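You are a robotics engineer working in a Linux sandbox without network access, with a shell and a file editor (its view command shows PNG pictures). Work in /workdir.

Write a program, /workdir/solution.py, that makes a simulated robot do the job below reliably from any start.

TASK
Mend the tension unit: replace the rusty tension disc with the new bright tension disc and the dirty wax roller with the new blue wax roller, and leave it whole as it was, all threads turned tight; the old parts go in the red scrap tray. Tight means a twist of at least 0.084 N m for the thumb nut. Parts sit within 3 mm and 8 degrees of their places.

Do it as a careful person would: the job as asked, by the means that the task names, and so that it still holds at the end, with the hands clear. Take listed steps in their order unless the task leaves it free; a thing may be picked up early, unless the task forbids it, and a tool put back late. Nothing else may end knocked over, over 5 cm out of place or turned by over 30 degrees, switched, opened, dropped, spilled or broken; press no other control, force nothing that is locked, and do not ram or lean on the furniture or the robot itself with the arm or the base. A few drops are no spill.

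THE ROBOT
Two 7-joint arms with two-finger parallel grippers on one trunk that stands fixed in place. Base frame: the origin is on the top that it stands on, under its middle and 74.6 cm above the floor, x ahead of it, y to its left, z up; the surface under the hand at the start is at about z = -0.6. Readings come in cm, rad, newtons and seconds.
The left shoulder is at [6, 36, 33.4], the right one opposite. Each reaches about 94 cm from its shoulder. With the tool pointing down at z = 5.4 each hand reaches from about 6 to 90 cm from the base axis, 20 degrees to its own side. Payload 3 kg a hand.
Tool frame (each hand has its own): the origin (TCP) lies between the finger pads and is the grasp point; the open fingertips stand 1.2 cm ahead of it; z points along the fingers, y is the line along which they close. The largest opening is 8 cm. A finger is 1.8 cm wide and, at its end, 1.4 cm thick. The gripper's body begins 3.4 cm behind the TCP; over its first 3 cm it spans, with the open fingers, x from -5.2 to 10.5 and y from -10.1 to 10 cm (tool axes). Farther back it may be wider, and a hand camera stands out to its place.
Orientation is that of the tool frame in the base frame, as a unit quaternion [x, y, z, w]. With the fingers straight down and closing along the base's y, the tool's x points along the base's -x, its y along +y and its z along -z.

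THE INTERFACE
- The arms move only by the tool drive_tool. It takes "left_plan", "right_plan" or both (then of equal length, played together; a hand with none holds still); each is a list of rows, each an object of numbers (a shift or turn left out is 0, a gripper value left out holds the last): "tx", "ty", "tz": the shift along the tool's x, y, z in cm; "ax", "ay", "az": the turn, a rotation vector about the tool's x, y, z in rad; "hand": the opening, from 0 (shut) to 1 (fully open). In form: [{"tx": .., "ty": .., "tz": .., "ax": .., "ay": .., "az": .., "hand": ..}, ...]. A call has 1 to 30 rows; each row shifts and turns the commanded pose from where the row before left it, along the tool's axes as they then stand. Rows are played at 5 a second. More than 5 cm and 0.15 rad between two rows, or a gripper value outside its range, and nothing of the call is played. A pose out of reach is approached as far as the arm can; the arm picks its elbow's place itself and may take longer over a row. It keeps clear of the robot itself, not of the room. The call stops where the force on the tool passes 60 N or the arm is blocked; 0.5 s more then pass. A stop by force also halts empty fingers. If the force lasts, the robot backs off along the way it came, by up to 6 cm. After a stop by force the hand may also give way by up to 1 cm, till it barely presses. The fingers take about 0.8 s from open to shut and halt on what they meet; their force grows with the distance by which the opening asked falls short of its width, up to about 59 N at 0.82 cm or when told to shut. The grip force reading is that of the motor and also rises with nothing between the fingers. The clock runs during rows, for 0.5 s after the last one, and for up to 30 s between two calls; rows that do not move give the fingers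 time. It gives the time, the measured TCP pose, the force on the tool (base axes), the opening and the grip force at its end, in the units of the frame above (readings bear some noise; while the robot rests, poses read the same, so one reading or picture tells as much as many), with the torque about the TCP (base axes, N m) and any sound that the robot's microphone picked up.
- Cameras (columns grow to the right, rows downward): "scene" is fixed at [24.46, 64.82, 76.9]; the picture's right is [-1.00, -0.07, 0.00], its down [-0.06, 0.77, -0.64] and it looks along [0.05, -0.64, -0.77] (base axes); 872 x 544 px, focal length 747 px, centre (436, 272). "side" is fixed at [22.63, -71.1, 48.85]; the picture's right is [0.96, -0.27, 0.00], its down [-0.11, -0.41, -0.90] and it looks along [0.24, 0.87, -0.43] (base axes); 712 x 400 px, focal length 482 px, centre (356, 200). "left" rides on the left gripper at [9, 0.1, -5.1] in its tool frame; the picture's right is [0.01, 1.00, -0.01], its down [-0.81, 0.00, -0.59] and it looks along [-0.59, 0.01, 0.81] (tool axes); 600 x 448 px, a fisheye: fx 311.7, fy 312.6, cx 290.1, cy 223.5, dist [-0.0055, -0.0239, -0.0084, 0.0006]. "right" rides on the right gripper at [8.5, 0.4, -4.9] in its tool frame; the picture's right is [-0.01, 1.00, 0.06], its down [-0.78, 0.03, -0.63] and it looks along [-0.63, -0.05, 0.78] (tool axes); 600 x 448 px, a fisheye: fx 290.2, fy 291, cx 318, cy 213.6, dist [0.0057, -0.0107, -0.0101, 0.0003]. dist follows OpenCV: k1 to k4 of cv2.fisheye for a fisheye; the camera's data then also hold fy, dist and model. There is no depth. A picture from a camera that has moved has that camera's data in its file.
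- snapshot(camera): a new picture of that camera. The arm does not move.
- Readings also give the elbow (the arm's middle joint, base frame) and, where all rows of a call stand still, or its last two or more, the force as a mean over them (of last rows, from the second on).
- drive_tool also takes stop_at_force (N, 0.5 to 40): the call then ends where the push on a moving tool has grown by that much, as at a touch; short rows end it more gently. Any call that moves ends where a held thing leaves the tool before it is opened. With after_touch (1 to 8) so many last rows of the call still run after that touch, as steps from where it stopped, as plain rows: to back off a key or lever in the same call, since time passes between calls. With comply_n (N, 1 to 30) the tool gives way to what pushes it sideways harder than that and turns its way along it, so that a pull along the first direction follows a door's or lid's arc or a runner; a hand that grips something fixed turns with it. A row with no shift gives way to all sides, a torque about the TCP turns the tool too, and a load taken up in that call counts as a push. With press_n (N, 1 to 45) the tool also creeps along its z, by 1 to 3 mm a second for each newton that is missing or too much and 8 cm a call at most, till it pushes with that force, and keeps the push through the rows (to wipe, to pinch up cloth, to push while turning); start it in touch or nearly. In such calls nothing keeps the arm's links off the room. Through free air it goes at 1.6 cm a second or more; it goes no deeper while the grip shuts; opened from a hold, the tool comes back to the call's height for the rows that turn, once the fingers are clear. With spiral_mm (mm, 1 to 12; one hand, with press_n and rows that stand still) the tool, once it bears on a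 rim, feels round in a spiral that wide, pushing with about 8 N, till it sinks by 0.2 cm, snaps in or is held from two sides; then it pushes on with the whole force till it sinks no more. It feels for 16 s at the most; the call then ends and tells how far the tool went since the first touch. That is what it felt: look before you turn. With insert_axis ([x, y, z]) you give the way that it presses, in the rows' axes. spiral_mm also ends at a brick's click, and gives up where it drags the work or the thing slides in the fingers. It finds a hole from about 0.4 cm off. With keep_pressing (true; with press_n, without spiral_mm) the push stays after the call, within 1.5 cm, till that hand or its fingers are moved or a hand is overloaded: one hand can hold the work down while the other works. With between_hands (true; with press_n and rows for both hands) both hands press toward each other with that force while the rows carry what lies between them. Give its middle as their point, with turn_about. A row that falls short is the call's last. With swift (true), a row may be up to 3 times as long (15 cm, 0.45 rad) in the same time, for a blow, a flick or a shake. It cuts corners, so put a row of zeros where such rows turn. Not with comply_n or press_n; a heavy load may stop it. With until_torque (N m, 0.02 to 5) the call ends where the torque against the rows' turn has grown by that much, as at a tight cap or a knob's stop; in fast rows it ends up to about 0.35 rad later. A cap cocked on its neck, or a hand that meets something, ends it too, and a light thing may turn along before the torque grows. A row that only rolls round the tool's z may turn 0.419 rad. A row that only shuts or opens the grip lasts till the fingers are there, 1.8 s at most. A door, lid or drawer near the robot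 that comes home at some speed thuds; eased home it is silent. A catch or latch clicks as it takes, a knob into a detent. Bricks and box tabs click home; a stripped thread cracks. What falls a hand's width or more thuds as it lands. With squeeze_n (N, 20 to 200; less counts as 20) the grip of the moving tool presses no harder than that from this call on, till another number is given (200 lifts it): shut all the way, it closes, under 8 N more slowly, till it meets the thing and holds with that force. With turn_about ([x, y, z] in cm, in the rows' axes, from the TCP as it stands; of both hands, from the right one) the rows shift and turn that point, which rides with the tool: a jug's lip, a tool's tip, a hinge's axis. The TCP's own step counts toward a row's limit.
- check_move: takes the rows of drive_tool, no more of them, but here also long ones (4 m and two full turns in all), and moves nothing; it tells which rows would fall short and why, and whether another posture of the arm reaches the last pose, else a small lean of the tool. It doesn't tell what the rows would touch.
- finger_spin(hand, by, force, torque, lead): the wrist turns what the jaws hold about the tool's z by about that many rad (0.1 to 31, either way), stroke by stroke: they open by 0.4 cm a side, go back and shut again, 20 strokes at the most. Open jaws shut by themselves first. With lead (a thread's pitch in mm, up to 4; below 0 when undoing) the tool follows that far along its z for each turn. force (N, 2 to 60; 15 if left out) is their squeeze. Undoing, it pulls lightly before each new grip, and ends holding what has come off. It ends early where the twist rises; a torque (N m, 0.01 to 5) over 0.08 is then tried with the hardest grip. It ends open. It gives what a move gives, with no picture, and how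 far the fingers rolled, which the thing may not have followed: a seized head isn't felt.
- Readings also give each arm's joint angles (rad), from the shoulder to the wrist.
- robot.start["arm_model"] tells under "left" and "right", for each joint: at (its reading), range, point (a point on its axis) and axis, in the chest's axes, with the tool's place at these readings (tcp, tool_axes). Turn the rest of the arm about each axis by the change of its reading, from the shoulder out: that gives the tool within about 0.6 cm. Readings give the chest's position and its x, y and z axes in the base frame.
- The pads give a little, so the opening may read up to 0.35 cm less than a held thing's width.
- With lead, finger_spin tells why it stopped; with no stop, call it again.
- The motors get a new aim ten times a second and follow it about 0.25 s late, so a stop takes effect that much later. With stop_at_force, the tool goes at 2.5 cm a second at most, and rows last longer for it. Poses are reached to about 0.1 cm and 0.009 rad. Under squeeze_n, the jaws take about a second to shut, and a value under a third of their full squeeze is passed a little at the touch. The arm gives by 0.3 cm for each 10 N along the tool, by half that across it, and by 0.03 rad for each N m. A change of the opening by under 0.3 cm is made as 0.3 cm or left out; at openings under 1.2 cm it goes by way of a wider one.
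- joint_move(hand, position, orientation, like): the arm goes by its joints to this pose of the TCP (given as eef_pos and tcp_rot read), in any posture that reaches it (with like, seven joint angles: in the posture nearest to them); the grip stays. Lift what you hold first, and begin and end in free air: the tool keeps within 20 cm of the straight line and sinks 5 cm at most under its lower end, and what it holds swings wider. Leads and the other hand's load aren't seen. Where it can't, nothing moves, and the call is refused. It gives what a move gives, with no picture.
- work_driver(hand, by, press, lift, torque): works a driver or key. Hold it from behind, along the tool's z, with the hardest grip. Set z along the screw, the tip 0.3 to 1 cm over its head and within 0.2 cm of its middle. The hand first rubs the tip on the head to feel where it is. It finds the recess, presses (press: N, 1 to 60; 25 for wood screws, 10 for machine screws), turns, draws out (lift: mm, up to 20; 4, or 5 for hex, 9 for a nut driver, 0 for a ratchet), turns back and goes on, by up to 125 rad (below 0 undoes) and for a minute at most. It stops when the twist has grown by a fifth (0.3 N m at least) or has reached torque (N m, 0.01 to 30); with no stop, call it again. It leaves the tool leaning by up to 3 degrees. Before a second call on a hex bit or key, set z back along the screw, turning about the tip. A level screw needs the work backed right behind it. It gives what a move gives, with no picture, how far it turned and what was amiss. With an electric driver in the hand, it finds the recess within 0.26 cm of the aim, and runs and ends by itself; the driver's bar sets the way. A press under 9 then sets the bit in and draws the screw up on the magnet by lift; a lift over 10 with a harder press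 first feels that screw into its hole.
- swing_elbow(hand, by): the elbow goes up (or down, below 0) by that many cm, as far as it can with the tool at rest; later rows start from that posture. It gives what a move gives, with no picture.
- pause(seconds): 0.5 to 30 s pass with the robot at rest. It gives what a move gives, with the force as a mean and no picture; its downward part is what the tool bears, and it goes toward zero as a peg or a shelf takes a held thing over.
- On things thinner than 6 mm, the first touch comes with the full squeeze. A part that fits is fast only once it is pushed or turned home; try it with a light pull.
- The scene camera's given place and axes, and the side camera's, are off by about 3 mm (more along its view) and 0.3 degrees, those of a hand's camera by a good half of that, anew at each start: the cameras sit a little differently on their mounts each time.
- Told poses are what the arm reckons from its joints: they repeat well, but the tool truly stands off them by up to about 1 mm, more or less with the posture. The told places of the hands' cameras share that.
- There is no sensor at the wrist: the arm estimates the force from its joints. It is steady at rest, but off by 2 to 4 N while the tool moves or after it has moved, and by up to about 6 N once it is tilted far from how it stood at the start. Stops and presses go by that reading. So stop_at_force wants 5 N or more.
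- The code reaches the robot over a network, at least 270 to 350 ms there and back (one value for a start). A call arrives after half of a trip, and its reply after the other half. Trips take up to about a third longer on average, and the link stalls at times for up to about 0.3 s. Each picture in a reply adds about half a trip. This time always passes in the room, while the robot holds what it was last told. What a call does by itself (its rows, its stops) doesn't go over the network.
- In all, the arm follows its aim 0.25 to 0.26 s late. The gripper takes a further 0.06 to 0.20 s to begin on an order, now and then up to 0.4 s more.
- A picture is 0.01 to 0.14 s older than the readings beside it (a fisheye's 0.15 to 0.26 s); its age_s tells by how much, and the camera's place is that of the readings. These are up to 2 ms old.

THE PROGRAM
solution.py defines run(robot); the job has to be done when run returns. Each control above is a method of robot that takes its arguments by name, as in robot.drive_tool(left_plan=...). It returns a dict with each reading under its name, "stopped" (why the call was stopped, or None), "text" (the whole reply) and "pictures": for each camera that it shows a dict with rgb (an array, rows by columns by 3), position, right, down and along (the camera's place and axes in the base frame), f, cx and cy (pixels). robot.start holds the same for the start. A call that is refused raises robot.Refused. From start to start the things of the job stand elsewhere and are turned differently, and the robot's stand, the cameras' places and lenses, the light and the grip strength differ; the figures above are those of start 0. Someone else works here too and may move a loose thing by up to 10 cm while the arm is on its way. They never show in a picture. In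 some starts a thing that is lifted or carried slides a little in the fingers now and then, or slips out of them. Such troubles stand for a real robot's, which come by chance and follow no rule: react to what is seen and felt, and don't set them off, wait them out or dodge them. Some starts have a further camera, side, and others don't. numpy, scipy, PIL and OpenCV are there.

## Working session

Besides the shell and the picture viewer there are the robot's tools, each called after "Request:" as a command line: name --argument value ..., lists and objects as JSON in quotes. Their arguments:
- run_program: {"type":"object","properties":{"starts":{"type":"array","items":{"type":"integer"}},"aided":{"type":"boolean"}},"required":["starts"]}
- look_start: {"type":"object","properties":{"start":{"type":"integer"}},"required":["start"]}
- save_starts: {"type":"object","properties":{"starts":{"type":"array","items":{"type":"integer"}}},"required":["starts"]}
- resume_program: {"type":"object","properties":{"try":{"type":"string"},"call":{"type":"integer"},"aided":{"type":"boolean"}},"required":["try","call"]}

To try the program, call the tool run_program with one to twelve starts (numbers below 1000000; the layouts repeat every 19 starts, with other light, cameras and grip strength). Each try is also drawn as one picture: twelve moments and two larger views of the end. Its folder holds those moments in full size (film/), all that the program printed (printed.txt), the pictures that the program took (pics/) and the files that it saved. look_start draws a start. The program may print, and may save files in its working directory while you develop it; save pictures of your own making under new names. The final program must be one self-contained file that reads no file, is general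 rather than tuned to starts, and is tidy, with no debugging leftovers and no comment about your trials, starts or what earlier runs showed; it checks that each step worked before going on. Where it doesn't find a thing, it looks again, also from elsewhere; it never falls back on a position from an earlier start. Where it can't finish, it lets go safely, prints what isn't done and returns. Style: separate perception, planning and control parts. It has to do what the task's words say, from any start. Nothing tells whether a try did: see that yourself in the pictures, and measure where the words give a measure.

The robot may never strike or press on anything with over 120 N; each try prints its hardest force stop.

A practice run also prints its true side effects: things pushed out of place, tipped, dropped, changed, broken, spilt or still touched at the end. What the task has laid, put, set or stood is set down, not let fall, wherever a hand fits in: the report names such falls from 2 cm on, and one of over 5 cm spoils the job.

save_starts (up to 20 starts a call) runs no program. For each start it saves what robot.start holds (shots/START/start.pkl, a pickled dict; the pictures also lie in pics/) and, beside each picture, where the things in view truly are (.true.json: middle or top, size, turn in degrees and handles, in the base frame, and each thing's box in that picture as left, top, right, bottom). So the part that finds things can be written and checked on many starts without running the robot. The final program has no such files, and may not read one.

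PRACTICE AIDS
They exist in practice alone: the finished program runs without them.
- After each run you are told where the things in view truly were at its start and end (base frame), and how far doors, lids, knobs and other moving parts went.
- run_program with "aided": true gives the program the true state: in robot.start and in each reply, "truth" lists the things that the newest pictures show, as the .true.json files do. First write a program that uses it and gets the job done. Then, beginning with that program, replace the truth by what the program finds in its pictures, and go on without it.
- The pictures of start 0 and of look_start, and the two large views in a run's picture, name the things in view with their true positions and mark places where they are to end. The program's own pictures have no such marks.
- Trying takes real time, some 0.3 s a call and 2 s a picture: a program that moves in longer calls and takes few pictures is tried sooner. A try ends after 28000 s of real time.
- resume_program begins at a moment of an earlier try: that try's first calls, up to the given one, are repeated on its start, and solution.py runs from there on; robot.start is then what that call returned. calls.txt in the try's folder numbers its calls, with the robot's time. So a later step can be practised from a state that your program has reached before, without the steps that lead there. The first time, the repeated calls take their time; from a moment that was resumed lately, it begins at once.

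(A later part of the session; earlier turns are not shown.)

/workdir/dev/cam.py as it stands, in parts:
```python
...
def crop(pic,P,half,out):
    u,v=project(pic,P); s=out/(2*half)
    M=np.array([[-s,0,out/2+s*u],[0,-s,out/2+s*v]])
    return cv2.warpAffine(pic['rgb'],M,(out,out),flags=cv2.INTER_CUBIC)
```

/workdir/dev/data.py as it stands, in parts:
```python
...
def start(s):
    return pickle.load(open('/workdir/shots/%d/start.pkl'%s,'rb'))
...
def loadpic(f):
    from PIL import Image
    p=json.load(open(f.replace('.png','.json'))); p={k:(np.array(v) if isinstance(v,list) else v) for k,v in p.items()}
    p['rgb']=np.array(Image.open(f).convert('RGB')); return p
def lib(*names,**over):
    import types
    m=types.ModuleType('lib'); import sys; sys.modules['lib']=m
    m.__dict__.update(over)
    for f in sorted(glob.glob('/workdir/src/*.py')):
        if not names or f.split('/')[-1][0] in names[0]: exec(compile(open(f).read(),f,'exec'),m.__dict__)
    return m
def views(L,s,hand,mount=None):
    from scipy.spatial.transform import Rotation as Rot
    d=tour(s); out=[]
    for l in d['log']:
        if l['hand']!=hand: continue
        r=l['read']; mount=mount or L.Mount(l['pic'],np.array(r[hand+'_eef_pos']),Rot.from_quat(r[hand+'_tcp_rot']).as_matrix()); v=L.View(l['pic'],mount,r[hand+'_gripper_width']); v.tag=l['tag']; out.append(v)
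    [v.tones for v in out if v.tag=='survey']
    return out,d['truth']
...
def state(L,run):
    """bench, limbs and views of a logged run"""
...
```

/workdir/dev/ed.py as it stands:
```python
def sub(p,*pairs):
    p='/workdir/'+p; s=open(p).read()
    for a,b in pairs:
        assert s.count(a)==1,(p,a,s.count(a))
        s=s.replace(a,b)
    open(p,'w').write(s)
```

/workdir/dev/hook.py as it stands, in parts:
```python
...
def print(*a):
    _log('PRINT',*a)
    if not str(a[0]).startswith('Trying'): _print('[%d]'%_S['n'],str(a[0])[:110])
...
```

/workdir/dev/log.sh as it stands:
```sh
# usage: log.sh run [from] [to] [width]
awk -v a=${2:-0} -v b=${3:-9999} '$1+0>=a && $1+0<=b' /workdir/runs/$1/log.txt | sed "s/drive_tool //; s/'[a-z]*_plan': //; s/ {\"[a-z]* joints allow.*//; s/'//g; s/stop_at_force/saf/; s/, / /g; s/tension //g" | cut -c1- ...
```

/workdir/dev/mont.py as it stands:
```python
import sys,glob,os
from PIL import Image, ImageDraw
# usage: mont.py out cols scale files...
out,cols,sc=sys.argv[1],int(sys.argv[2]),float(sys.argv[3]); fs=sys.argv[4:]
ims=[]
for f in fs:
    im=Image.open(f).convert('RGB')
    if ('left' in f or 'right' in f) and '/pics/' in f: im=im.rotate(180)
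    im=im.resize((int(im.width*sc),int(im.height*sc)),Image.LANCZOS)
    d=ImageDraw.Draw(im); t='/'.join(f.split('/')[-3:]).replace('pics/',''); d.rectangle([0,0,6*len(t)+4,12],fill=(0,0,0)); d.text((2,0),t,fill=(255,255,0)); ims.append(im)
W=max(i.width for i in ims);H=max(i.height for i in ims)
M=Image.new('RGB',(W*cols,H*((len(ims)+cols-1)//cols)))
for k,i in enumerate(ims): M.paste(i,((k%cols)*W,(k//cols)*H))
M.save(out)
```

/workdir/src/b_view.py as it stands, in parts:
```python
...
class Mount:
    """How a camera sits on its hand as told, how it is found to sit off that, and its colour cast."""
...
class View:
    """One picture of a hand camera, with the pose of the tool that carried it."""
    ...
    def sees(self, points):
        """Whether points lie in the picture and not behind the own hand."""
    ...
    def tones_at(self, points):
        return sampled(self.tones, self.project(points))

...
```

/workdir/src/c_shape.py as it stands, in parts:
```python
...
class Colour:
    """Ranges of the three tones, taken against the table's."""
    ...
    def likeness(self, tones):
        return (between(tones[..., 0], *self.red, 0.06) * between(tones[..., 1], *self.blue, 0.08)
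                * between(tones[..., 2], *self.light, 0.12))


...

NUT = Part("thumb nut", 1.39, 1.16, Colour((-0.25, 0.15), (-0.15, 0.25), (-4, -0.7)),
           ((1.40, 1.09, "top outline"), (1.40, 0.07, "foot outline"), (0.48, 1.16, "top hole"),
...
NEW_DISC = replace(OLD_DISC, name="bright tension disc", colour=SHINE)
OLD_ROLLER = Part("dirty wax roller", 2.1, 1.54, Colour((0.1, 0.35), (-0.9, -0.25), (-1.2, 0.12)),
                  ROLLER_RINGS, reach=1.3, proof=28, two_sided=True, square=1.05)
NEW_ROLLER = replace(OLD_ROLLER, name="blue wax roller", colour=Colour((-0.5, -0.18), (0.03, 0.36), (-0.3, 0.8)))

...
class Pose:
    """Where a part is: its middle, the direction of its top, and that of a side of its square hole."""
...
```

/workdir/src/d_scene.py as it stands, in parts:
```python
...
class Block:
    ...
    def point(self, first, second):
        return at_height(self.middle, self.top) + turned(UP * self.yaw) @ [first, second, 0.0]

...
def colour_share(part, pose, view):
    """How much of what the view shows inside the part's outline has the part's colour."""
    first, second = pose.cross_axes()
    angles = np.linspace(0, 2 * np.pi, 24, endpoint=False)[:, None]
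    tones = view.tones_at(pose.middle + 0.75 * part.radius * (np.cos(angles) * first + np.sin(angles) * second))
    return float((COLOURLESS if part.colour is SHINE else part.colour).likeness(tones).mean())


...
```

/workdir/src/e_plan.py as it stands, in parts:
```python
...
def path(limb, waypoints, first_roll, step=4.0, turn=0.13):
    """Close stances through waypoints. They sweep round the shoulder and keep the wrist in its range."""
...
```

```bash
cd /workdir && sh dev/log.sh 016_start29 44 80 200
```

```text
 44   292   = in_hand thumb nut was [-0.   -0.    0.85] now P([-0.01 -0.02  0.83] ax[-0.  0. -1.] q0.67 e31) TRUE [0.03 0.   0.86] t0
 46   300   . r {30} [16.55 17.33 11.81] F [0.1 1.4 0.2] Tz -0.07 w 2.57 q7 0.169  
 47   302   . r {6} [14.94 17.26 11.85] F [0.9 -1.1 0.9] Tz -0.11 w 2.57 q7 0.789  
 48   302   = in_hand thumb nut was [-0.01 -0.02  0.83] now P([-0.01 -0.01  0.83] ax[-0.01  0.02 -1.  ] q0.57 e24) TRUE [ 0.08 -0.03  0.9 ] t0
 49   305   . r {5} [14.93 17.2 4.11] F [1.2 1.0 0.7] Tz -0.06 w 2.57 q7 0.88  
 50   309   . r {18 saf: 6.0} [14.97 17.24 0.63] F [0.7 0.3 2.9] Tz 0.08 w 2.57 q7 0.916 row 17: touch 
 52   312   . r {2} [14.96 17.24 0.63] F [0.9 -0.4 2.9] Tz 0.1 w 3.67 q7 0.927  
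 53   315   . r {7} [14.99 17.18 11.82] F [1.4 0.6 0.8] Tz -0.04 w 3.67 q7 0.798  
 53   315 > remove weight
 54   315  > reach_for right weight S([25.95 17.25  6.4 ] yaw1.31 z[0. 0.])
 55   317   . r {7} [25.99 17.29 11.85] F [-1.2 -0.9 1.9] Tz -0.05 w 4.07 q7 0.115  
 56   319   . r {6 saf: 10} [25.89 17.25 9.16] F [0.1 1.5 2.9] Tz 0.01 w 4.07 q7 0.138  
 57   322   . r {10 saf: 6.0} [25.96 17.27 6.4] F [0.2 0.1 2.6] Tz 0.07 w 4.07 q7 0.171  
 57   322  = reach_for  P([25.95 17.25  5.2 ] ax[0. 0. 1.] q0.00 e0) TRUE [25.9 17.3 5.2] t0 y-85.0 @57
 57   322  > take right weight
 58   324   . r {3 squeeze_n: 30} [25.96 17.25 6.39] F [0.3 0.0 2.6] Tz 0.07 w 2.54 q7 0.171  
 59   328   . r {12} [25.95 17.23 10.58] F [1.5 0.9 -1.0] Tz -0.06 w 2.54 q7 0.131  
 60   329   . r {2} [25.96 17.21 11.84] F [-1.0 0.8 0.0] Tz -0.07 w 2.54 q7 0.117  
 60   329  > lay_aside right
 61   329   = in_hand weight was [0.02 0.   1.2 ] now P([-0.16 -0.01  1.27] ax[ 0.03 -0.01 -1.  ] q0.58 e28) TRUE [0.01 0.01 1.17] t0
 63   334   . r {10} [16.92 0.18 11.69] F [0.5 0.7 0.6] Tz -0.04 w 2.54 q7 0.449  
 64   334   = in_hand weight was [-0.16 -0.01  1.27] now P([-0.14 -0.06  1.25] ax[ 0.03  0.01 -1.  ] q0.52 e24) TRUE [-0.02  0.03  1.14] t1
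 65   338   . r {4} [16.84 0.23 5.08] F [0.1 -0.3 -0.2] Tz -0.06 w 2.54 q7 0.735  
 66   342   . r {19 saf: 6.0} [16.87 0.26 1.6] F [0.8 -0.5 2.1] Tz -0.12 w 2.56 q7 0.84 row 16: touch 
 68   345   . r {2} [16.88 0.26 1.6] F [0.5 -0.1 2.7] Tz -0.1 w 3.65 q7 0.846  
 69   347   . r {7} [16.88 0.33 11.83] F [0.7 -1.4 0.2] Tz -0.05 w 3.65 q7 0.442  
 69   347 > scrap rusty disc
 70   347  > reach_for right rusty disc S([25.95 17.25  5.39] yaw1.31 z[0. 0.])
 71   350   . r {7} [25.9 17.3 11.75] F [0.3 -0.6 2.0] Tz -0.02 w 5.74 q7 0.136  
 72   352   . r {8 saf: 10} [25.98 17.31 8.31] F [0.3 -0.3 3.1] Tz 0.04 w 5.74 q7 0.182  
 73   355   . r {10 saf: 6.0} [25.9 17.19 5.37] F [-0.7 0.2 2.5] Tz 0.05 w 5.74 q7 0.22  
 73   355  = reach_for  P([25.95 17.25  4.5 ] ax[0. 0. 1.] q0.00 e0) TRUE [16.8 0.2 -0.4] t0 y-115.0 @73
 73   355  > take right rusty disc
 74   358   . r {3 squeeze_n: 30} [25.93 17.23 5.36] F [0.2 -1.0 1.1] Tz 0.05 w 0.94 q7 0.213  
 75   360   . r {2} [25.93 17.23 5.36] F [0.2 -1.0 1.2] Tz 0.0 w 5.72 q7 0.215  
 75   360 PRINT Trying again: the fingers did not close on the rusty disc.
 75   360 > scrap rusty disc
 76   366  . r {27} [35.92 -44.95 36.12] F [-0.1 -0.4 1.1] Tz -0.07 w 5.72 q7 -0.225  
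 77   368  . l {7} [38.02 47.93 28.0] F [-1.0 0.7 0.0] Tz 0.01 w 7.99 q7 -0.195  
 79   372  . l {9} [37.94 22.01 28.02] F [-0.5 -0.5 -0.4] Tz 0.0 w 7.99 q7 0.239  
```

```bash
cd /workdir && sh dev/log.sh 016_start25 405 414 220; sh dev/log.sh 016_start28 14 40 200 | grep -v '^ *[0-9]* *[0-9]* *\. [rl] {[0-9]*} '; ls runs/016_start29/pics/*.png | sed 's/.*\///' | tr '\n' ' '
```

```text
405  1128    . r {7} [25.4 -1.37 11.84] F [-1.1 0.5 -0.6] Tz -0.06 w 7.99 q7 0.052  {stops so far: 1 the hardest at 60 N}
406  1128    = pose_at blue wax roller P([26.9   1.19 -0.24] ax[-0.  0.  1.] q0.78 e54) TRUE [26.8 1.2 -0.2] t0 y49.0 @406
406  1128   = inspect  (P([26.9   1.19 -0.24] ax[ 0. -0.  1.] q0.78 e54),(V403,V406)) TRUE [26.8 1.2 -0.2] t0 y49.0 @406
407  1128   > reach_for right blue wax roller S([26.9   1.19  0.44] yaw1.05 z[-0.  0.])
408  1131    . r {3} [26.88 1.21 11.88] F [-1.8 -2.1 -0.6] Tz -0.06 w 5.58 q7 0.229  {stops so far: 1 the hardest at 60 N}
409  1135    . r {18 saf: 10} [26.86 1.15 3.21] F [-0.5 -1.7 0.0] Tz 0.05 w 5.58 q7 0.609  {stops so far: 1 the hardest at 60 N}
411  1138    . r {9 saf: 6.0} [26.94 1.26 0.5] F [-0.2 0.0 0.7] Tz 0.12 w 5.58 q7 0.682  {stops so far: 1 the hardest at 60 N}
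411  1138   = reach_for  P([26.86  1.2  -0.17] ax[-0.  0.  1.] q0.68 e47) TRUE [26.8 1.2 -0.2] t0 y49.0 @411
411  1138   > take right blue wax roller
412  1140    . r {3 squeeze_n: 30} [26.93 1.27 0.51] F [0.0 -0.3 0.9] Tz 0.12 w 4.09 q7 0.682  {stops so far: 1 the hardest at 60 N}
413  1142    . r {7} [26.9 1.23 11.9] F [-1.8 -1.3 -0.7] Tz -0.3 w 4.09 q7 0.215  {stops so far: 1 the hardest at 60 N}
414  1142   = in_hand blue wax roller was [0.09 0.   0.67] now P([0.07 0.01 1.2 ] ax[-0.01  0.   -1.  ] q0.39 e29) TRUE [0.09 0.08 1.15] t0
 14    30  = top_part thumb nut P([35.31 10.69  7.57] ax[0. 0. 1.] q0.58 e23) TRUE [35.0 10.4 7.8] t0 y-89.0 @14
 14    30  = top_part retaining cap P([35.51  0.92  6.26] ax[0. 0. 1.] q0.87 e26) TRUE [35.2 0.7 6.4] t0 y-89.0 @14
 28    56  = calibrate_on_stud  ([35.03 10.39  8.46],0.39) 
 28    56  > height_by_touch [35.03 10.39  8.46]
 29    62   . r {3 squeeze_n: 20} [35.37 10.72 12.26] F [1.3 0.3 -1.7] Tz -0.11 w 0.0 q7 0.175  
 31    67   . r {21 saf: 6.0} [35.01 10.38 9.65] F [0.0 1.2 0.6] Tz 0.04 w 0.0 q7 0.206 row 12: touch 
 33    70  = height_by_touch  -0.01 
 33    70 > remove thumb nut
 34    70  > reach_for right thumb nut S([35.03 10.39  8.71] yaw1.05 z[0. 0.])
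 36    73   . r {2 saf: 10} [35.1 10.43 11.53] F [-0.6 -1.0 -1.5] Tz 0.04 w 4.14 q7 0.145  
 37    76   . r {10 saf: 6.0} [35.06 10.33 8.69] F [0.1 0.8 -1.5] Tz -0.02 w 4.14 q7 0.176  
 37    76  = reach_for  P([35.03 10.39  7.87] ax[0. 0. 1.] q0.00 e0) TRUE [35.0 10.4 7.8] t0 y-89.0 @37
 37    76  > take right thumb nut
 37    76   > unscrew right
 38   138    . finger_spin r {by: -25 force: 25 lead: -1.2} [35.04 10.39 9.0] F [2.6 -1.3 0.0] Tz -0.18 w 4.2 q7 -3.417  {fingers rolled: -13.456 strokes: 6}
 39   201    . finger_spin r {by: -25 force: 25 lead: -1.2} [35.06 10.36 9.19] F [1.5 0.3 -3.6] Tz -0.1 w 4.2 q7 -3.423  {fingers rolled: -12.566 strokes: 5}
 40   246    . finger_spin r {by: -25 force: 25 lead: -1.2} [35.01 10.43 9.9] F [1.4 -0.1 -2.0] Tz -0.05 w 2.7 q7 -3.424 it has come off its thread and is still held {fingers rolled: -9.425 strokes: 4
000_left.png 000_right.png 000_scene.png 000_side.png 005_left.png 008_left.png 012_right.png 014_right.png 018_right.png 021_right.png 023_right.png 026_right.png 028_right.png 031_right.png 033_right.png 036_right.png 058_right.png 062_right.png 077_right.png 080_right.png 096_left.png 098_left.png 102_right.png 104_right.png 107_right.png 110_right.png 115_left.png 119_right.png 123_right.png 126_right.png 129_right.png 132_right.png 136_left.png 138_left.png 141_right.png 143_right.png 148_left.png 151_left.png 154_left.png 157_left.png 162_right.png 166_right.png 169_right.png 172_right.png 175_right.png 
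```

```bash
cd /workdir && n=$(grep -m1 'stops so far' runs/016_start25/log.txt | cut -c1-3); sh dev/log.sh 016_start25 $((n-6)) $((n+3)) 220; python dev/mont.py v/t.png 4 0.75 runs/016_start29/pics/{036,062,077,080}_right.png
```

```text
316   978   . r {2} [27.08 1.18 11.9] F [0.0 -0.5 -0.5] Tz -0.12 w 4.09 q7 0.138  
316   978   > lay_aside right
317   978    = in_hand blue wax roller was [-0.05  0.    0.74] now P([-0.07  0.01  0.75] ax[-0.02  0.   -1.  ] q0.36 e27) TRUE [-0.02 -0.01  0.8 ] t0
319   982    . r {3} [26.97 1.14 11.79] F [-0.1 -0.5 -1.2] Tz -0.04 w 4.09 q7 0.141  
320   982    = in_hand blue wax roller was [-0.05 -0.    0.74] now P([-0.07  0.01  0.75] ax[-0.02  0.   -1.  ] q0.34 e25) TRUE [-0.03  0.03  0.78] t0
321   986    . r {5} [26.95 1.08 4.16] F [0.1 -0.1 1.2] Tz -0.03 w 4.09 q7 0.485  
322   990    . r {19 saf: 6.0} [27.07 1.08 0.58] F [-0.4 -0.5 0.4] Tz -0.04 w 4.09 q7 0.59 row 17: the force on the tool passed its limit at 60 N (the readings are from after the stop) {stops so far: 1 the hardest at 60 
324   993    . r {2} [27.08 1.06 0.58] F [-0.5 -0.9 0.3] Tz -0.1 w 5.18 q7 0.59  {stops so far: 1 the hardest at 60 N}
325   995    . r {7} [27.05 1.06 11.86] F [-1.1 0.0 0.5] Tz -0.05 w 5.18 q7 0.155  {stops so far: 1 the hardest at 60 N}
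325   995 PRINT Trying again: the blue wax roller did not go on its post as it was held.
325   995 > install blue wax roller
325   995  > thread_on blue wax roller
325   995   > inspect blue wax roller [27.11  1.1  -0.15]
```

View /workdir/v/t.png

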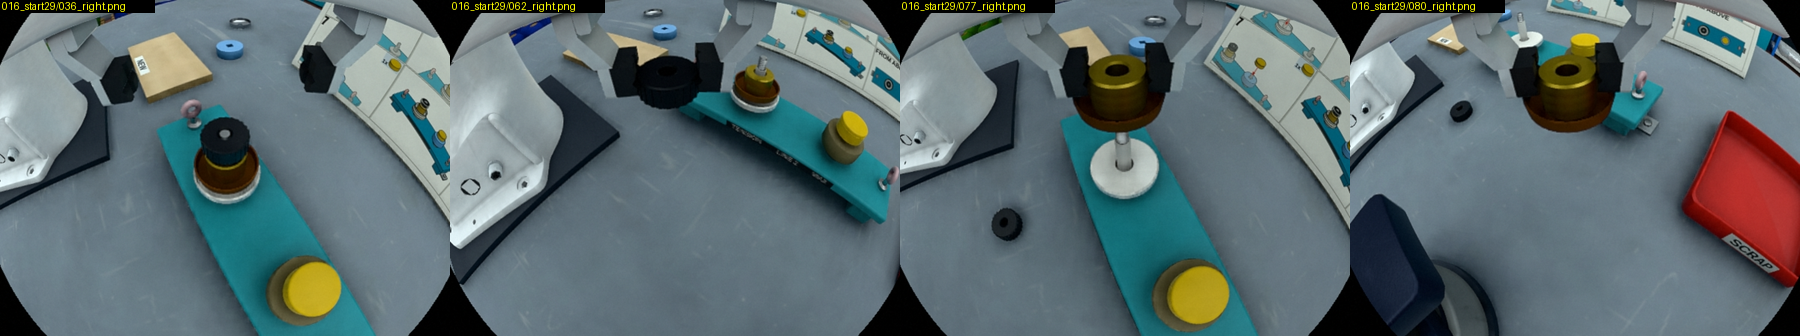

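```bash
cd /workdir && python - <<'E'
from PIL import Image
a=Image.open('runs/016_start29/pics/077_right.png').crop((200,40,400,200)).resize((800,640),Image.BICUBIC)
b=Image.open('runs/016_start29/pics/080_right.png').crop((200,40,400,200)).resize((800,640),Image.BICUBIC)
M=Image.new('RGB',(1600,640)); M.paste(a,(0,0)); M.paste(b,(800,0)); M=M.point(lambda v:int(255*(v/255)**0.65)); M.resize((1200,480)).save('v/t.png')
E
sed -n 50,75p runs/016_start29/calls.txt | cut -c1-150; ls dev
```

```text
50 309.4 s drive_tool
51 310.8 s pause
52 312.3 s drive_tool
53 314.6 s drive_tool
54 314.9 s check_move
55 317.2 s drive_tool
56 319.4 s drive_tool
57 322.3 s drive_tool
58 324.4 s drive_tool
59 327.7 s drive_tool
60 328.9 s drive_tool
61 329.2 s snapshot
62 331.2 s check_move
63 334.0 s drive_tool
64 334.4 s snapshot
65 337.5 s drive_tool
66 341.7 s drive_tool
67 343.1 s pause
68 344.6 s drive_tool
69 346.9 s drive_tool
70 347.4 s check_move
71 349.6 s drive_tool
72 352.1 s drive_tool
73 355.0 s drive_tool
74 357.9 s drive_tool
75 359.7 s drive_tool
base.py
build.sh
cam.py
data.py
ed.py
hook.py
log.sh
mont.py
scales.pkl
show.sh
sum.py
t1.py
t_dot.py
t_fit.py
t_hand.py
t_map.py
t_prof.py
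t_scene.py
t_unit.py
x_reach.py
```

View /workdir/v/t.png

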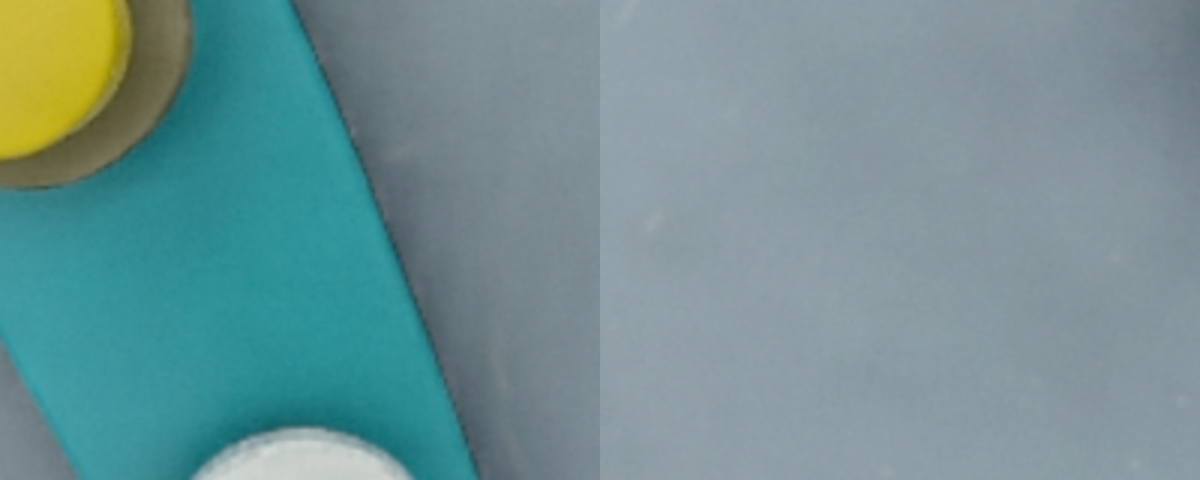

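```bash
cd /workdir && python - <<'E'
from PIL import Image
a=Image.open('runs/016_start29/pics/077_right.png').rotate(180).crop((190,40,390,200)).resize((800,640),Image.BICUBIC)
b=Image.open('runs/016_start29/pics/080_right.png').rotate(180).crop((190,40,390,200)).resize((800,640),Image.BICUBIC)
M=Image.new('RGB',(1600,640)); M.paste(a,(0,0)); M.paste(b,(800,0)); M=M.point(lambda v:int(255*(v/255)**0.65)); M.resize((1200,480)).save('v/t.png')
E
cat > solution.py <<'E'
import numpy as np
def run(robot):
    def d(tag,rows,**k):
        r=robot.drive_tool(right_plan=rows,**k)
        T={t['name']:t for t in r['truth'] if isinstance(t,dict)}
        print(tag,r['right_eef_pos'],r['right_gripper_width'],r['stopped'] and r['stopped'][:30],r.get('heard'),[(n[:9],T[n]['centre'],T[n]['tilt'],T[n]['foot_top_z']) for n in ('tension weight','rusty tension disc') if n in T])
    d('0',[{'hand':0.5}])
    z=robot.start['right_eef_pos'][2]
    for h in (1.6,1.95):
        d('down',[{'tz':(z-h)/12}]*12+[{}])
        d('shut',[{'hand':0},{},{}],squeeze_n=30)
        d('up',[{'tz':-0.3}]*5+[{}])
        d('wait',[{}]*10)
        d('down',[{'tz':0.3}]*5+[{}])
        d('open',[{'hand':0.5},{}]); z=h
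E
```

```text
(no output)
```

View /workdir/v/t.png

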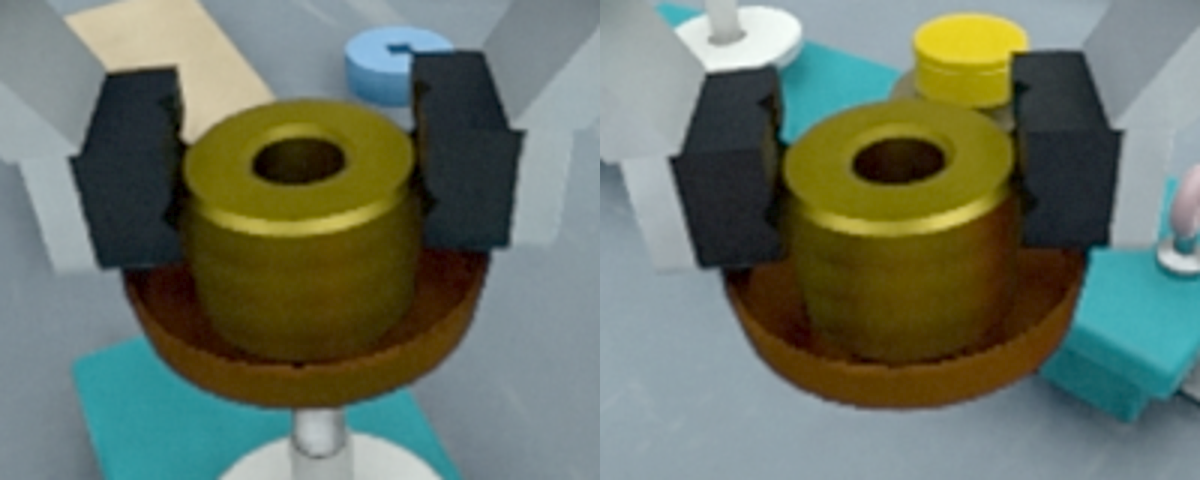

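Request:
resume_program --try "016_start29" --call 69 --aided true

```text
start 29: the program ran to its end; ended at 377 s after 13 calls; force stops 0; side effects: the hand isn't clear of tu disc old; picture: runs/017_start29/film.png
truly, at the start (base frame, cm): bed disc middle [25.9, 17.3, 3.7], turned -85.0 degrees; bright tension disc middle [42.1, 49.7, -0.4], turned -161.0 degrees; tension weight middle [25.9, 17.3, 5.2], turned -85.0 degrees; blue wax roller middle [35.4, 39.4, -0.1], turned 175.0 degrees; thumb nut middle [25.9, 17.3, 7.2], turned -85.0 degrees; retaining cap middle [26.8, 7.9, 5.8], turned -85.0 degrees; rusty tension disc middle [25.9, 17.3, 4.5], turned -85.0 degrees; dirty wax roller middle [26.8, 7.9, 4.1], turned -85.0 degrees; scrap top [28.5, -15.7, -0.4], turned -86.0 degrees; leaflet middle [55.4, 14.3, 12.1], turned -80.0 degrees; red scrap tray middle [28.5, -15.7, 0.6], turned -86.0 degrees
truly, at the end (base frame, cm): bed disc middle [25.9, 17.3, 3.7], turned -88.0 degrees; bright tension disc middle [42.1, 49.7, -0.4], turned -161.0 degrees; tension weight middle [16.9, 0.2, 0.4], turned -116.0 degrees; blue wax roller middle [35.4, 39.4, -0.1], turned 175.0 degrees; thumb nut middle [14.9, 17.2, -0.3], turned 60.0 degrees; retaining cap middle [26.8, 7.9, 5.8], turned -85.0 degrees; rusty tension disc middle [16.9, 0.4, -0.4], turned -115.0 degrees; dirty wax roller middle [26.8, 7.9, 4.1], turned -85.0 degrees; scrap top [28.5, -15.7, -0.4], turned -86.0 degrees; red scrap tray middle [28.5, -15.7, 0.6], turned -86.0 degrees; leaflet middle [55.4, 14.3, 12.1], turned -80.0 degrees
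0 [16.86, 0.33, 11.82] 4.05 None None [('tension w', [16.8, 0.2, 0.4], 0, [-0.6, 1.3]), ('rusty ten', [16.8, 0.2, -0.4], 0, [-0.8, 0.1])]
down [16.68, 0.02, 1.59] 4.05 None None [('tension w', [16.8, 0.2, 0.4], 0, [-0.6, 1.3]), ('rusty ten', [16.8, 0.2, -0.4], 0, [-0.8, 0.1])]
shut [16.68, 0.02, 1.59] 2.54 None None [('tension w', [16.9, 0.2, 0.3], 0, [-0.7, 1.3]), ('rusty ten', [16.8, 0.2, -0.4], 0, [-0.8, 0.1])]
up [16.71, 0.15, 3.12] 2.54 None None [('tension w', [16.9, 0.3, 1.9], 0, [0.9, 2.9]), ('rusty ten', [16.9, 0.4, 1.2], 0, [0.7, 1.7])]
wait [16.72, 0.15, 3.12] 2.54 None None [('tension w', [16.9, 0.3, 1.9], 0, [0.9, 2.9]), ('rusty ten', [16.9, 0.4, -0.4], 0, [-0.8, 0.1])]
down [16.68, 0.09, 1.66] 2.54 None None [('tension w', [16.9, 0.3, 0.4], 0, [-0.6, 1.4]), ('rusty ten', [16.9, 0.4, -0.4], 0, [-0.8, 0.1])]
open [16.68, 0.09, 1.67] 4.03 None None [('tension w', [16.9, 0.3, 0.4], 0, [-0.6, 1.3]), ('rusty ten', [16.9, 0.4, -0.4], 0, [-0.8, 0.1])]
down [16.69, 0.09, 1.97] 4.03 None None [('tension w', [16.9, 0.3, 0.4], 0, [-0.6, 1.3]), ('rusty ten', [16.9, 0.4, -0.4], 0, [-0.8, 0.1])]
shut [16.69, 0.09, 1.95] 2.54 None None [('tension w', [16.9, 0.3, 0.3], 0, [-0.7, 1.3]), ('rusty ten', [16.9, 0.4, -0.4], 0, [-0.8, 0.1])]
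up [16.76, 0.18, 3.5] 2.54 None None [('tension w', [16.9, 0.3, 1.9], 0, [0.9, 2.9]), ('rusty ten', [16.9, 0.4, -0.4], 0, [-0.8, 0.1])]
wait [16.75, 0.18, 3.49] 2.54 None None [('tension w', [16.9, 0.3, 1.9], 0, [0.9, 2.9]), ('rusty ten', [16.9, 0.4, -0.4], 0, [-0.8, 0.1])]
down [16.7, 0.06, 2.01] 2.54 None None [('tension w', [16.9, 0.3, 0.4], 0, [-0.6, 1.4]), ('rusty ten', [16.9, 0.4, -0.4], 0, [-0.8, 0.1])]
open [16.7, 0.06, 2.01] 4.03 None None [('tension w', [16.9, 0.2, 0.4], 0, [-0.6, 1.3]), ('rusty ten', [16.9, 0.4, -0.4], 0, [-0.8, 0.1])]
```

```bash
cd /workdir && cat >> dev/data.py <<'E'
def rawviews(L,run):
    """views of a run by call number, with uncorrected mounts (needs no state.pkl)"""
    d='/workdir/runs/%s/'%run
    ns=[int(l.split()[0]) for l in open(d+'calls.txt') if 'snapshot' in l]
    files=sorted(f for f in glob.glob(d+'pics/*.png') if not f.split('/')[-1].startswith('000'))
    assert len(ns)==len(files),(len(ns),len(files))
    mounts={}
    for h in ('left','right'):
        p=loadpic(d+'pics/000_%s.png'%h); A=np.diag([-1.,1,-1])
        mounts[h]=L.Mount(p,p['position']-A@[8.7,0.2,-5.0],A)
    class Views(dict):
        def __missing__(s,n):
            f=files[ns.index(n)]; v=L.View(loadpic(f),mounts[f[:-4].split('_')[-1]],8.0); v.file=f; s[n]=v; return v
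    V=Views(); V.ns=ns
    for n in ns[:4]: V[n].tones
    return V
E
cat > dev/t_col.py <<'E'
import sys,re,glob; sys.path.insert(0,'dev')
from data import *
np.set_printoptions(precision=2,suppress=True,linewidth=200)
L=lib(); names={p.name:p for p in vars(L).values() if isinstance(p,L.Part)}
R={n:[] for n in names}
for d in sorted(sum([glob.glob('runs/%s*'%a) for a in sys.argv[1:]],[])):
    run=d.split('/')[-1]
    try: V=rawviews(L,run); log=open(d+'/log.txt').read().splitlines()
    except Exception as e: continue
    seen=set(); cur=None
    for l in log:
        m=re.search(r'> reach_for \w+ ([a-z ]+) S',l)
        if m: cur=m.group(1)
        m=re.search(r'= (pose_at|pose_on_post|top_part|reach_for) ([a-z ]*) P\(\[([^\]]*)\].* q([\d.]+) .*TRUE \[([^\]]*)\] t(\d+) .*@(\d+)',l)
        if not m: continue
        kind,name=m.group(1),m.group(2) or cur; n=int(l[:3])-(kind=='reach_for'); P=np.array(m.group(3).split(),float); T=np.array(eval(m.group(5)))
        if n not in V.ns or np.linalg.norm(P-T)>0.8 or int(m.group(6))>10 or (name,n) in seen: continue
        seen.add((name,n)); part=names[name]; a=np.linspace(0,6.28,24,endpoint=False)
        t=V[n].tones_at(P+0.75*part.radius*np.c_[np.cos(a),np.sin(a),0*a])
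        R[name].append((run,n,kind,np.median(t,0),L.colour_share(part,L.Pose(P),V[n]),part.colour.likeness(t).mean())); V.pop(n)
for name,r in R.items():
    if not r: continue
    M=np.array([x[3] for x in r]); c=names[name].colour
    print(name,len(r),'runs',len({x[0] for x in r}))
    for k,rg in enumerate((c.red,c.blue,c.light)): print('   ',rg,np.percentile(M[:,k],[0,5,50,95,100]))
    print('    worst',[(x[0][:3]+'/'+x[0][9:],x[1],x[2][:7],round(x[4],2)) for x in sorted(r,key=lambda x:x[4])[:4]])
E
time python dev/t_col.py 012 013 014 015 016
```

```text
thumb nut 98 runs 23
    (-0.25, 0.15) [-0.28 -0.24 -0.08 -0.02  0.02]
    (-0.15, 0.25) [-0.05 -0.04  0.02  0.1   0.16]
    (-4, -0.7) [-2.39 -2.26 -1.36 -0.89 -0.87]
    worst [('016/28', 302, 'pose_on', 0.38), ('016/24', 203, 'pose_on', 0.42), ('016/22', 215, 'pose_on', 0.46), ('016/25', 190, 'pose_on', 0.46)]
tension weight 42 runs 10
    (0.15, 0.7) [0.22 0.23 0.28 0.32 0.34]
    (-5, -0.6) [-2.14 -1.89 -1.38 -1.13 -1.01]
    (-1.6, 0.5) [-1.01 -0.95 -0.55  0.07  0.14]
    worst [('012/20', 148, 'reach_f', 0.79), ('016/24', 167, 'pose_on', 0.79), ('016/24', 146, 'pose_at', 0.83), ('014/25', 118, 'pose_at', 0.83)]
retaining cap 86 runs 23
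    (0.1, 0.5) [0.21 0.22 0.28 0.36 0.37]
    (-5, -0.85) [-3.29 -3.16 -1.8  -1.43 -1.29]
    (-0.8, 0.7) [-0.23 -0.22  0.13  0.3   0.36]
    worst [('012/20', 14, 'top_par', 1.0), ('012/20', 279, 'pose_at', 1.0), ('012/20', 282, 'pose_at', 1.0), ('012/20', 286, 'reach_f', 1.0)]
rusty tension disc 11 runs 5
    (0.25, 1.3) [0.64 0.64 0.7  0.79 0.8 ]
    (-3, -0.35) [-2.13 -2.06 -1.82 -1.15 -1.15]
    (-2.4, -0.62) [-1.3  -1.26 -0.99 -0.82 -0.81]
    worst [('014/26', 83, 'pose_at', 0.7), ('014/26', 87, 'reach_f', 0.92), ('014/26', 77, 'pose_at', 1.0), ('016/22', 343, 'pose_at', 1.0)]
bright tension disc 75 runs 15
    (-0.08, 0.12) [0.01 0.02 0.04 0.05 0.06]
    (-0.12, 0.06) [-0.08 -0.07 -0.05 -0.    0.  ]
    (0.2, 2) [-0.09 -0.03  0.23  0.67  0.73]
    worst [('016/25', 115, 'pose_on', 0.79), ('016/28', 139, 'pose_on', 0.79), ('016/22', 143, 'pose_on', 0.85), ('016/25', 98, 'reach_f', 0.9)]
dirty wax roller 8 runs 4
    (0.1, 0.35) [0.16 0.16 0.17 0.18 0.18]
    (-0.9, -0.25) [-0.38 -0.38 -0.29 -0.25 -0.25]
    (-1.2, 0.12) [-0.27 -0.24 -0.11  0.05  0.08]
    worst [('016/28', 594, 'pose_at', 0.75), ('016/24', 381, 'pose_at', 0.88), ('016/22', 355, 'pose_at', 0.92), ('016/27', 309, 'pose_at', 0.98)]
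blue wax roller 98 runs 8
    (-0.5, -0.18) [-0.87 -0.54 -0.38 -0.28 -0.25]
    (0.03, 0.36) [0.06 0.08 0.16 0.21 0.23]
    (-0.3, 0.8) [-0.28 -0.15  0.23  0.45  0.49]
    worst [('016/21', 261, 'reach_f', 0.35), ('016/25', 260, 'reach_f', 0.46), ('016/25', 474, 'reach_f', 0.46), ('016/25', 285, 'reach_f', 0.47)]
real	0m12.422s
user	0m10.728s
sys	0m0.762s
```

```bash
cd /workdir && ls shots | sort -n | tr '\n' ' '; python - <<'E'
import json,glob
for s in sorted(int(d.split('/')[-1]) for d in glob.glob('/workdir/shots/*')):
    T={}
    for f in glob.glob('/workdir/shots/%d/pics/*.true.json'%s):
        J=json.load(open(f)); J=J if isinstance(J,list) else J.get('things',J)
        for t in J:
            if isinstance(t,dict): T[t['name']]=t
    print(s,[(T[n]['centre'][:2],T[n]['tilt']) if n in T else None for n in ('bright tension disc','blue wax roller')],end=' | ')
E
echo; cat dev/t_scene.py | head -40
```

```text
0 1 2 3 4 5 6 7 8 9 10 11 12 13 14 15 16 17 18 19 0 [([30.7, 27.4], 0), ([19.0, 12.2], 0)] | 1 [([43.5, 51.9], 0), ([49.0, 31.4], 0)] | 2 [([50.8, 34.9], 0), ([28.0, 5.6], 0)] | 3 [([17.5, 26.6], 0), ([46.5, 8.3], 0)] | 4 [([41.6, 50.1], 0), ([42.8, 21.1], 0)] | 5 [([33.6, 31.0], 30), ([46.3, 40.3], 0)] | 6 [([27.7, 23.7], 0), ([47.9, 52.3], 35)] | 7 [([24.4, 18.5], 0), ([32.2, 48.9], 18)] | 8 [([22.8, 29.9], 0), ([47.1, 41.2], 0)] | 9 [([48.9, 32.5], 0), ([43.0, 21.5], 0)] | 10 [([42.1, 49.7], 0), ([35.4, 39.4], 0)] | 11 [([21.3, 24.2], 0), ([31.7, 39.8], 0)] | 12 [([52.0, 15.1], 0), ([44.1, -2.6], 0)] | 13 [([31.5, 6.3], 0), ([44.6, 38.2], 0)] | 14 [([27.0, 58.9], 0), ([40.0, 35.8], 0)] | 15 [([37.4, 22.3], 0), ([25.7, 41.3], 0)] | 16 [([40.5, 37.3], 0), ([27.3, 14.9], 0)] | 17 [([44.8, 2.7], 0), ([29.4, 22.0], 0)] | 18 [([36.4, 37.1], 0), ([34.5, 43.1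], 0)] | 19 [([30.7, 27.4], 0), ([19.0, 12.2], 0)] | 
import sys,time; sys.path.insert(0,'dev')
from data import *; import cv2
np.set_printoptions(precision=1,suppress=True,linewidth=200)
L=lib(); ims=[]; SC=pickle.load(open('dev/scales.pkl','rb'))
for s in range(19):
    A=[v for h in('right','left') for v in views(L,s,h)[0]]; V=[v for v in A if v.tag=='survey']; T=tour(s)['truth']
    b=L.Bench({'left':np.array([6,36,33.]),'right':np.array([6,-36,33.])}); t0=time.time(); b.scale=SC[s]
    b.plate=L.find_plate(V,b); b.tray=L.find_tray(V,b); b.board,b.leaflet=L.find_furniture(V,b); line='%2d'%s
    for part in (L.NEW_DISC,L.NEW_ROLLER):
        c=np.array(T[part.name]['centre']); R=[]
        for v in V:
            for pl,pt in L.sightings(part,v,b,v.eye,34):
                p=L.refit(part,L.Pose(pt,scale=b.scale),[v],.4,.15); R.append((pl*p.evidence,pl,p.score,L.gap(pt,c)<3))
        R.sort(reverse=True)
        line+=' | '+' '.join('%s%.0f(%.2f,%.2f)'%('*' if r[3] else '',*r[:3]) for r in [r for r in R if r[3]][:1]+[r for r in R if not r[3]][:1])
        W=[v for v in A if v.tag==part.name]
        for pl,pt in L.sightings(part,W[0],b,c,12)[:2]:
            p=L.pose_at(part,W,b,pt); line+='  near %s%.2f q%.2f e%.0f t%.0f'%('*' if L.gap(p.middle,c)<.5 else '',pl,p.score,p.evidence,np.degrees(p.tilt))
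    print(line,'%.0fs'%(time.time()-t0),flush=True)
```

```bash
cd /workdir && python - <<'E'
import sys; sys.path.insert(0,'dev')
from ed import sub
sub('src/c_shape.py',
("Colour((-0.25, 0.15), (-0.15, 0.25), (-4, -0.7))","Colour((-0.42, 0.15), (-0.2, 0.3), (-4, -0.65))"),
("Colour((0.1, 0.35), (-0.9, -0.25), (-1.2, 0.12))","Colour((0.09, 0.35), (-0.9, -0.19), (-1.2, 0.18))"),
("Colour((-0.5, -0.18), (0.03, 0.36), (-0.3, 0.8))","Colour((-0.9, -0.17), (0.0, 0.36), (-0.7, 0.8))"))
E
python - <<'E'
import sys; sys.path.insert(0,'/workdir/dev')
from data import *
np.set_printoptions(precision=2,suppress=True,linewidth=200)
L=lib(); R=[]
for s in range(19):
    V,T=views(L,s,'right'); a,b=np.array(T['thumb nut']['centre']),np.array(T['retaining cap']['centre'])
    P=np.array([a+(b-a)*k for k in (-.7,-.5,1.5,1.7)]); P[:,2]=a[2]+.58-5.6
    R+=[np.median(v.tones_at(P),0) for v in V if v.tag=='survey' and v.sees(P).all()]
print(np.percentile(R,[0,10,50,90,100],axis=0).T)
E
time python dev/t_scene.py | cut -c1-200
```

```text
[[-1.4  -0.76 -0.4  -0.01  0.05]
 [-0.17 -0.13  0.02  0.11  0.21]
 [-0.93 -0.77 -0.24 -0.    0.07]]
 0 | *61(0.71,0.69) 13(0.49,0.41)  near *0.65 q0.65 e79 t0  near 0.20 q0.52 e21 t84 | *54(0.94,0.73)  near *0.85 q0.78 e58 t0 7s
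 1 | *53(0.72,0.61) 15(0.51,0.39)  near *0.63 q0.72 e93 t1  near 0.49 q0.42 e18 t98 | *53(0.98,0.75) 4(0.71,0.26)  near *0.94 q0.75 e56 t0  near 0.29 q0.12 e1 t87 9s
 2 | *59(0.68,0.69) 9(0.33,0.35)  near *0.61 q0.66 e81 t1  near 0.24 q0.54 e23 t80 | *52(0.96,0.70)  near *0.93 q0.75 e55 t0 6s
 3 | *60(0.67,0.70) 13(0.33,0.37)  near *0.67 q0.69 e86 t0  near 0.32 q0.32 e8 t154 | *58(0.97,0.80) 55(0.97,0.78)  near 0.94 q0.34 e18 t0  near 0.64 q0.04 e1 t54 8s
 4 | *51(0.63,0.66) 3(0.31,0.26)  near *0.54 q0.70 e88 t0  near 0.51 q0.43 e19 t94 | *46(0.96,0.74)  near *0.94 q0.75 e55 t0 7s
 5 | *45(0.66,0.60) 18(0.39,0.39)  near 0.55 q0.46 e21 t74  near *0.38 q0.56 e64 t30 | *55(0.92,0.74) 4(0.57,0.27)  near *0.94 q0.78 e59 t0 12s
 6 | *60(0.70,0.68) 8(0.37,0.24)  near *0.69 q0.60 e71 t1  near 0.33 q0.22 e6 t122 | *27(0.95,0.46) 0(0.21,0.04)  near *0.94 q0.76 e60 t35 9s
 7 | *56(0.70,0.68) 5(0.43,0.27)  near *0.56 q0.68 e86 t0  near 0.34 q0.30 e8 t51 | *49(0.89,0.70)  near *0.91 q0.65 e38 t16 9s
 8 | *55(0.65,0.69) 3(0.37,0.25)  near *0.57 q0.64 e77 t0  near 0.32 q0.68 e40 t132 | *56(0.96,0.80) 0(0.21,0.07)  near *0.93 q0.78 e58 t1 7s
 9 | *63(0.70,0.70) 10(0.48,0.34)  near *0.74 q0.72 e93 t0  near 0.23 q0.50 e24 t89 | *60(0.95,0.78) -0(0.32,0.05)  near *0.94 q0.79 e60 t1 7s
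10 | *62(0.75,0.66) 13(0.51,0.38)  near *0.76 q0.74 e95 t1  near 0.24 q0.15 e-3 t142 | *61(0.98,0.77)  near *0.94 q0.74 e54 t0 6s
11 | *54(0.67,0.65) 9(0.49,0.30)  near *0.66 q0.66 e80 t2  near 0.61 q0.33 e24 t21 | *52(0.98,0.73) 0(0.56,0.21)  near *0.93 q0.70 e54 t1 8s
12 | *59(0.71,0.67) 18(0.38,0.41)  near *0.72 q0.70 e88 t0  near 0.30 q0.11 e-5 t144 | 55(0.97,0.78)  near 0.93 q0.35 e18 t1 9s
13 | *61(0.67,0.72) 15(0.36,0.37)  near *0.69 q0.64 e78 t1  near 0.28 q0.18 e-1 t124 | *58(1.00,0.73) 3(0.53,0.24)  near *0.92 q0.77 e57 t1 8s
14 | *56(0.76,0.62) 11(0.44,0.38)  near *0.73 q0.67 e83 t0  near 0.27 q0.30 e12 t55 | *58(0.96,0.75) 7s
15 | *68(0.70,0.76) 15(0.37,0.37)  near *0.65 q0.78 e102 t1  near 0.43 q0.18 e-1 t66 | *63(1.00,0.77)  near *0.86 q0.77 e59 t1 5s
16 | *67(0.75,0.70) 11(0.52,0.38)  near *0.77 q0.76 e99 t0  near 0.48 q0.46 e21 t88 | *55(0.87,0.77) 0(0.21,0.05)  near *0.93 q0.78 e58 t1 7s
17 | *60(0.73,0.67) 17(0.37,0.41)  near *0.65 q0.69 e87 t1  near 0.28 q0.28 e5 t56 | *50(0.95,0.69)  near *0.94 q0.69 e50 t1 7s
18 | *63(0.73,0.68) 14(0.36,0.34)  near *0.81 q0.73 e94 t0  near 0.42 q0.40 e17 t111 | *58(0.97,0.75) 1(0.51,0.22)  near *0.93 q0.62 e43 t1 8s
real	2m27.668s
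user	4m40.732s
sys	0m0.465s
```

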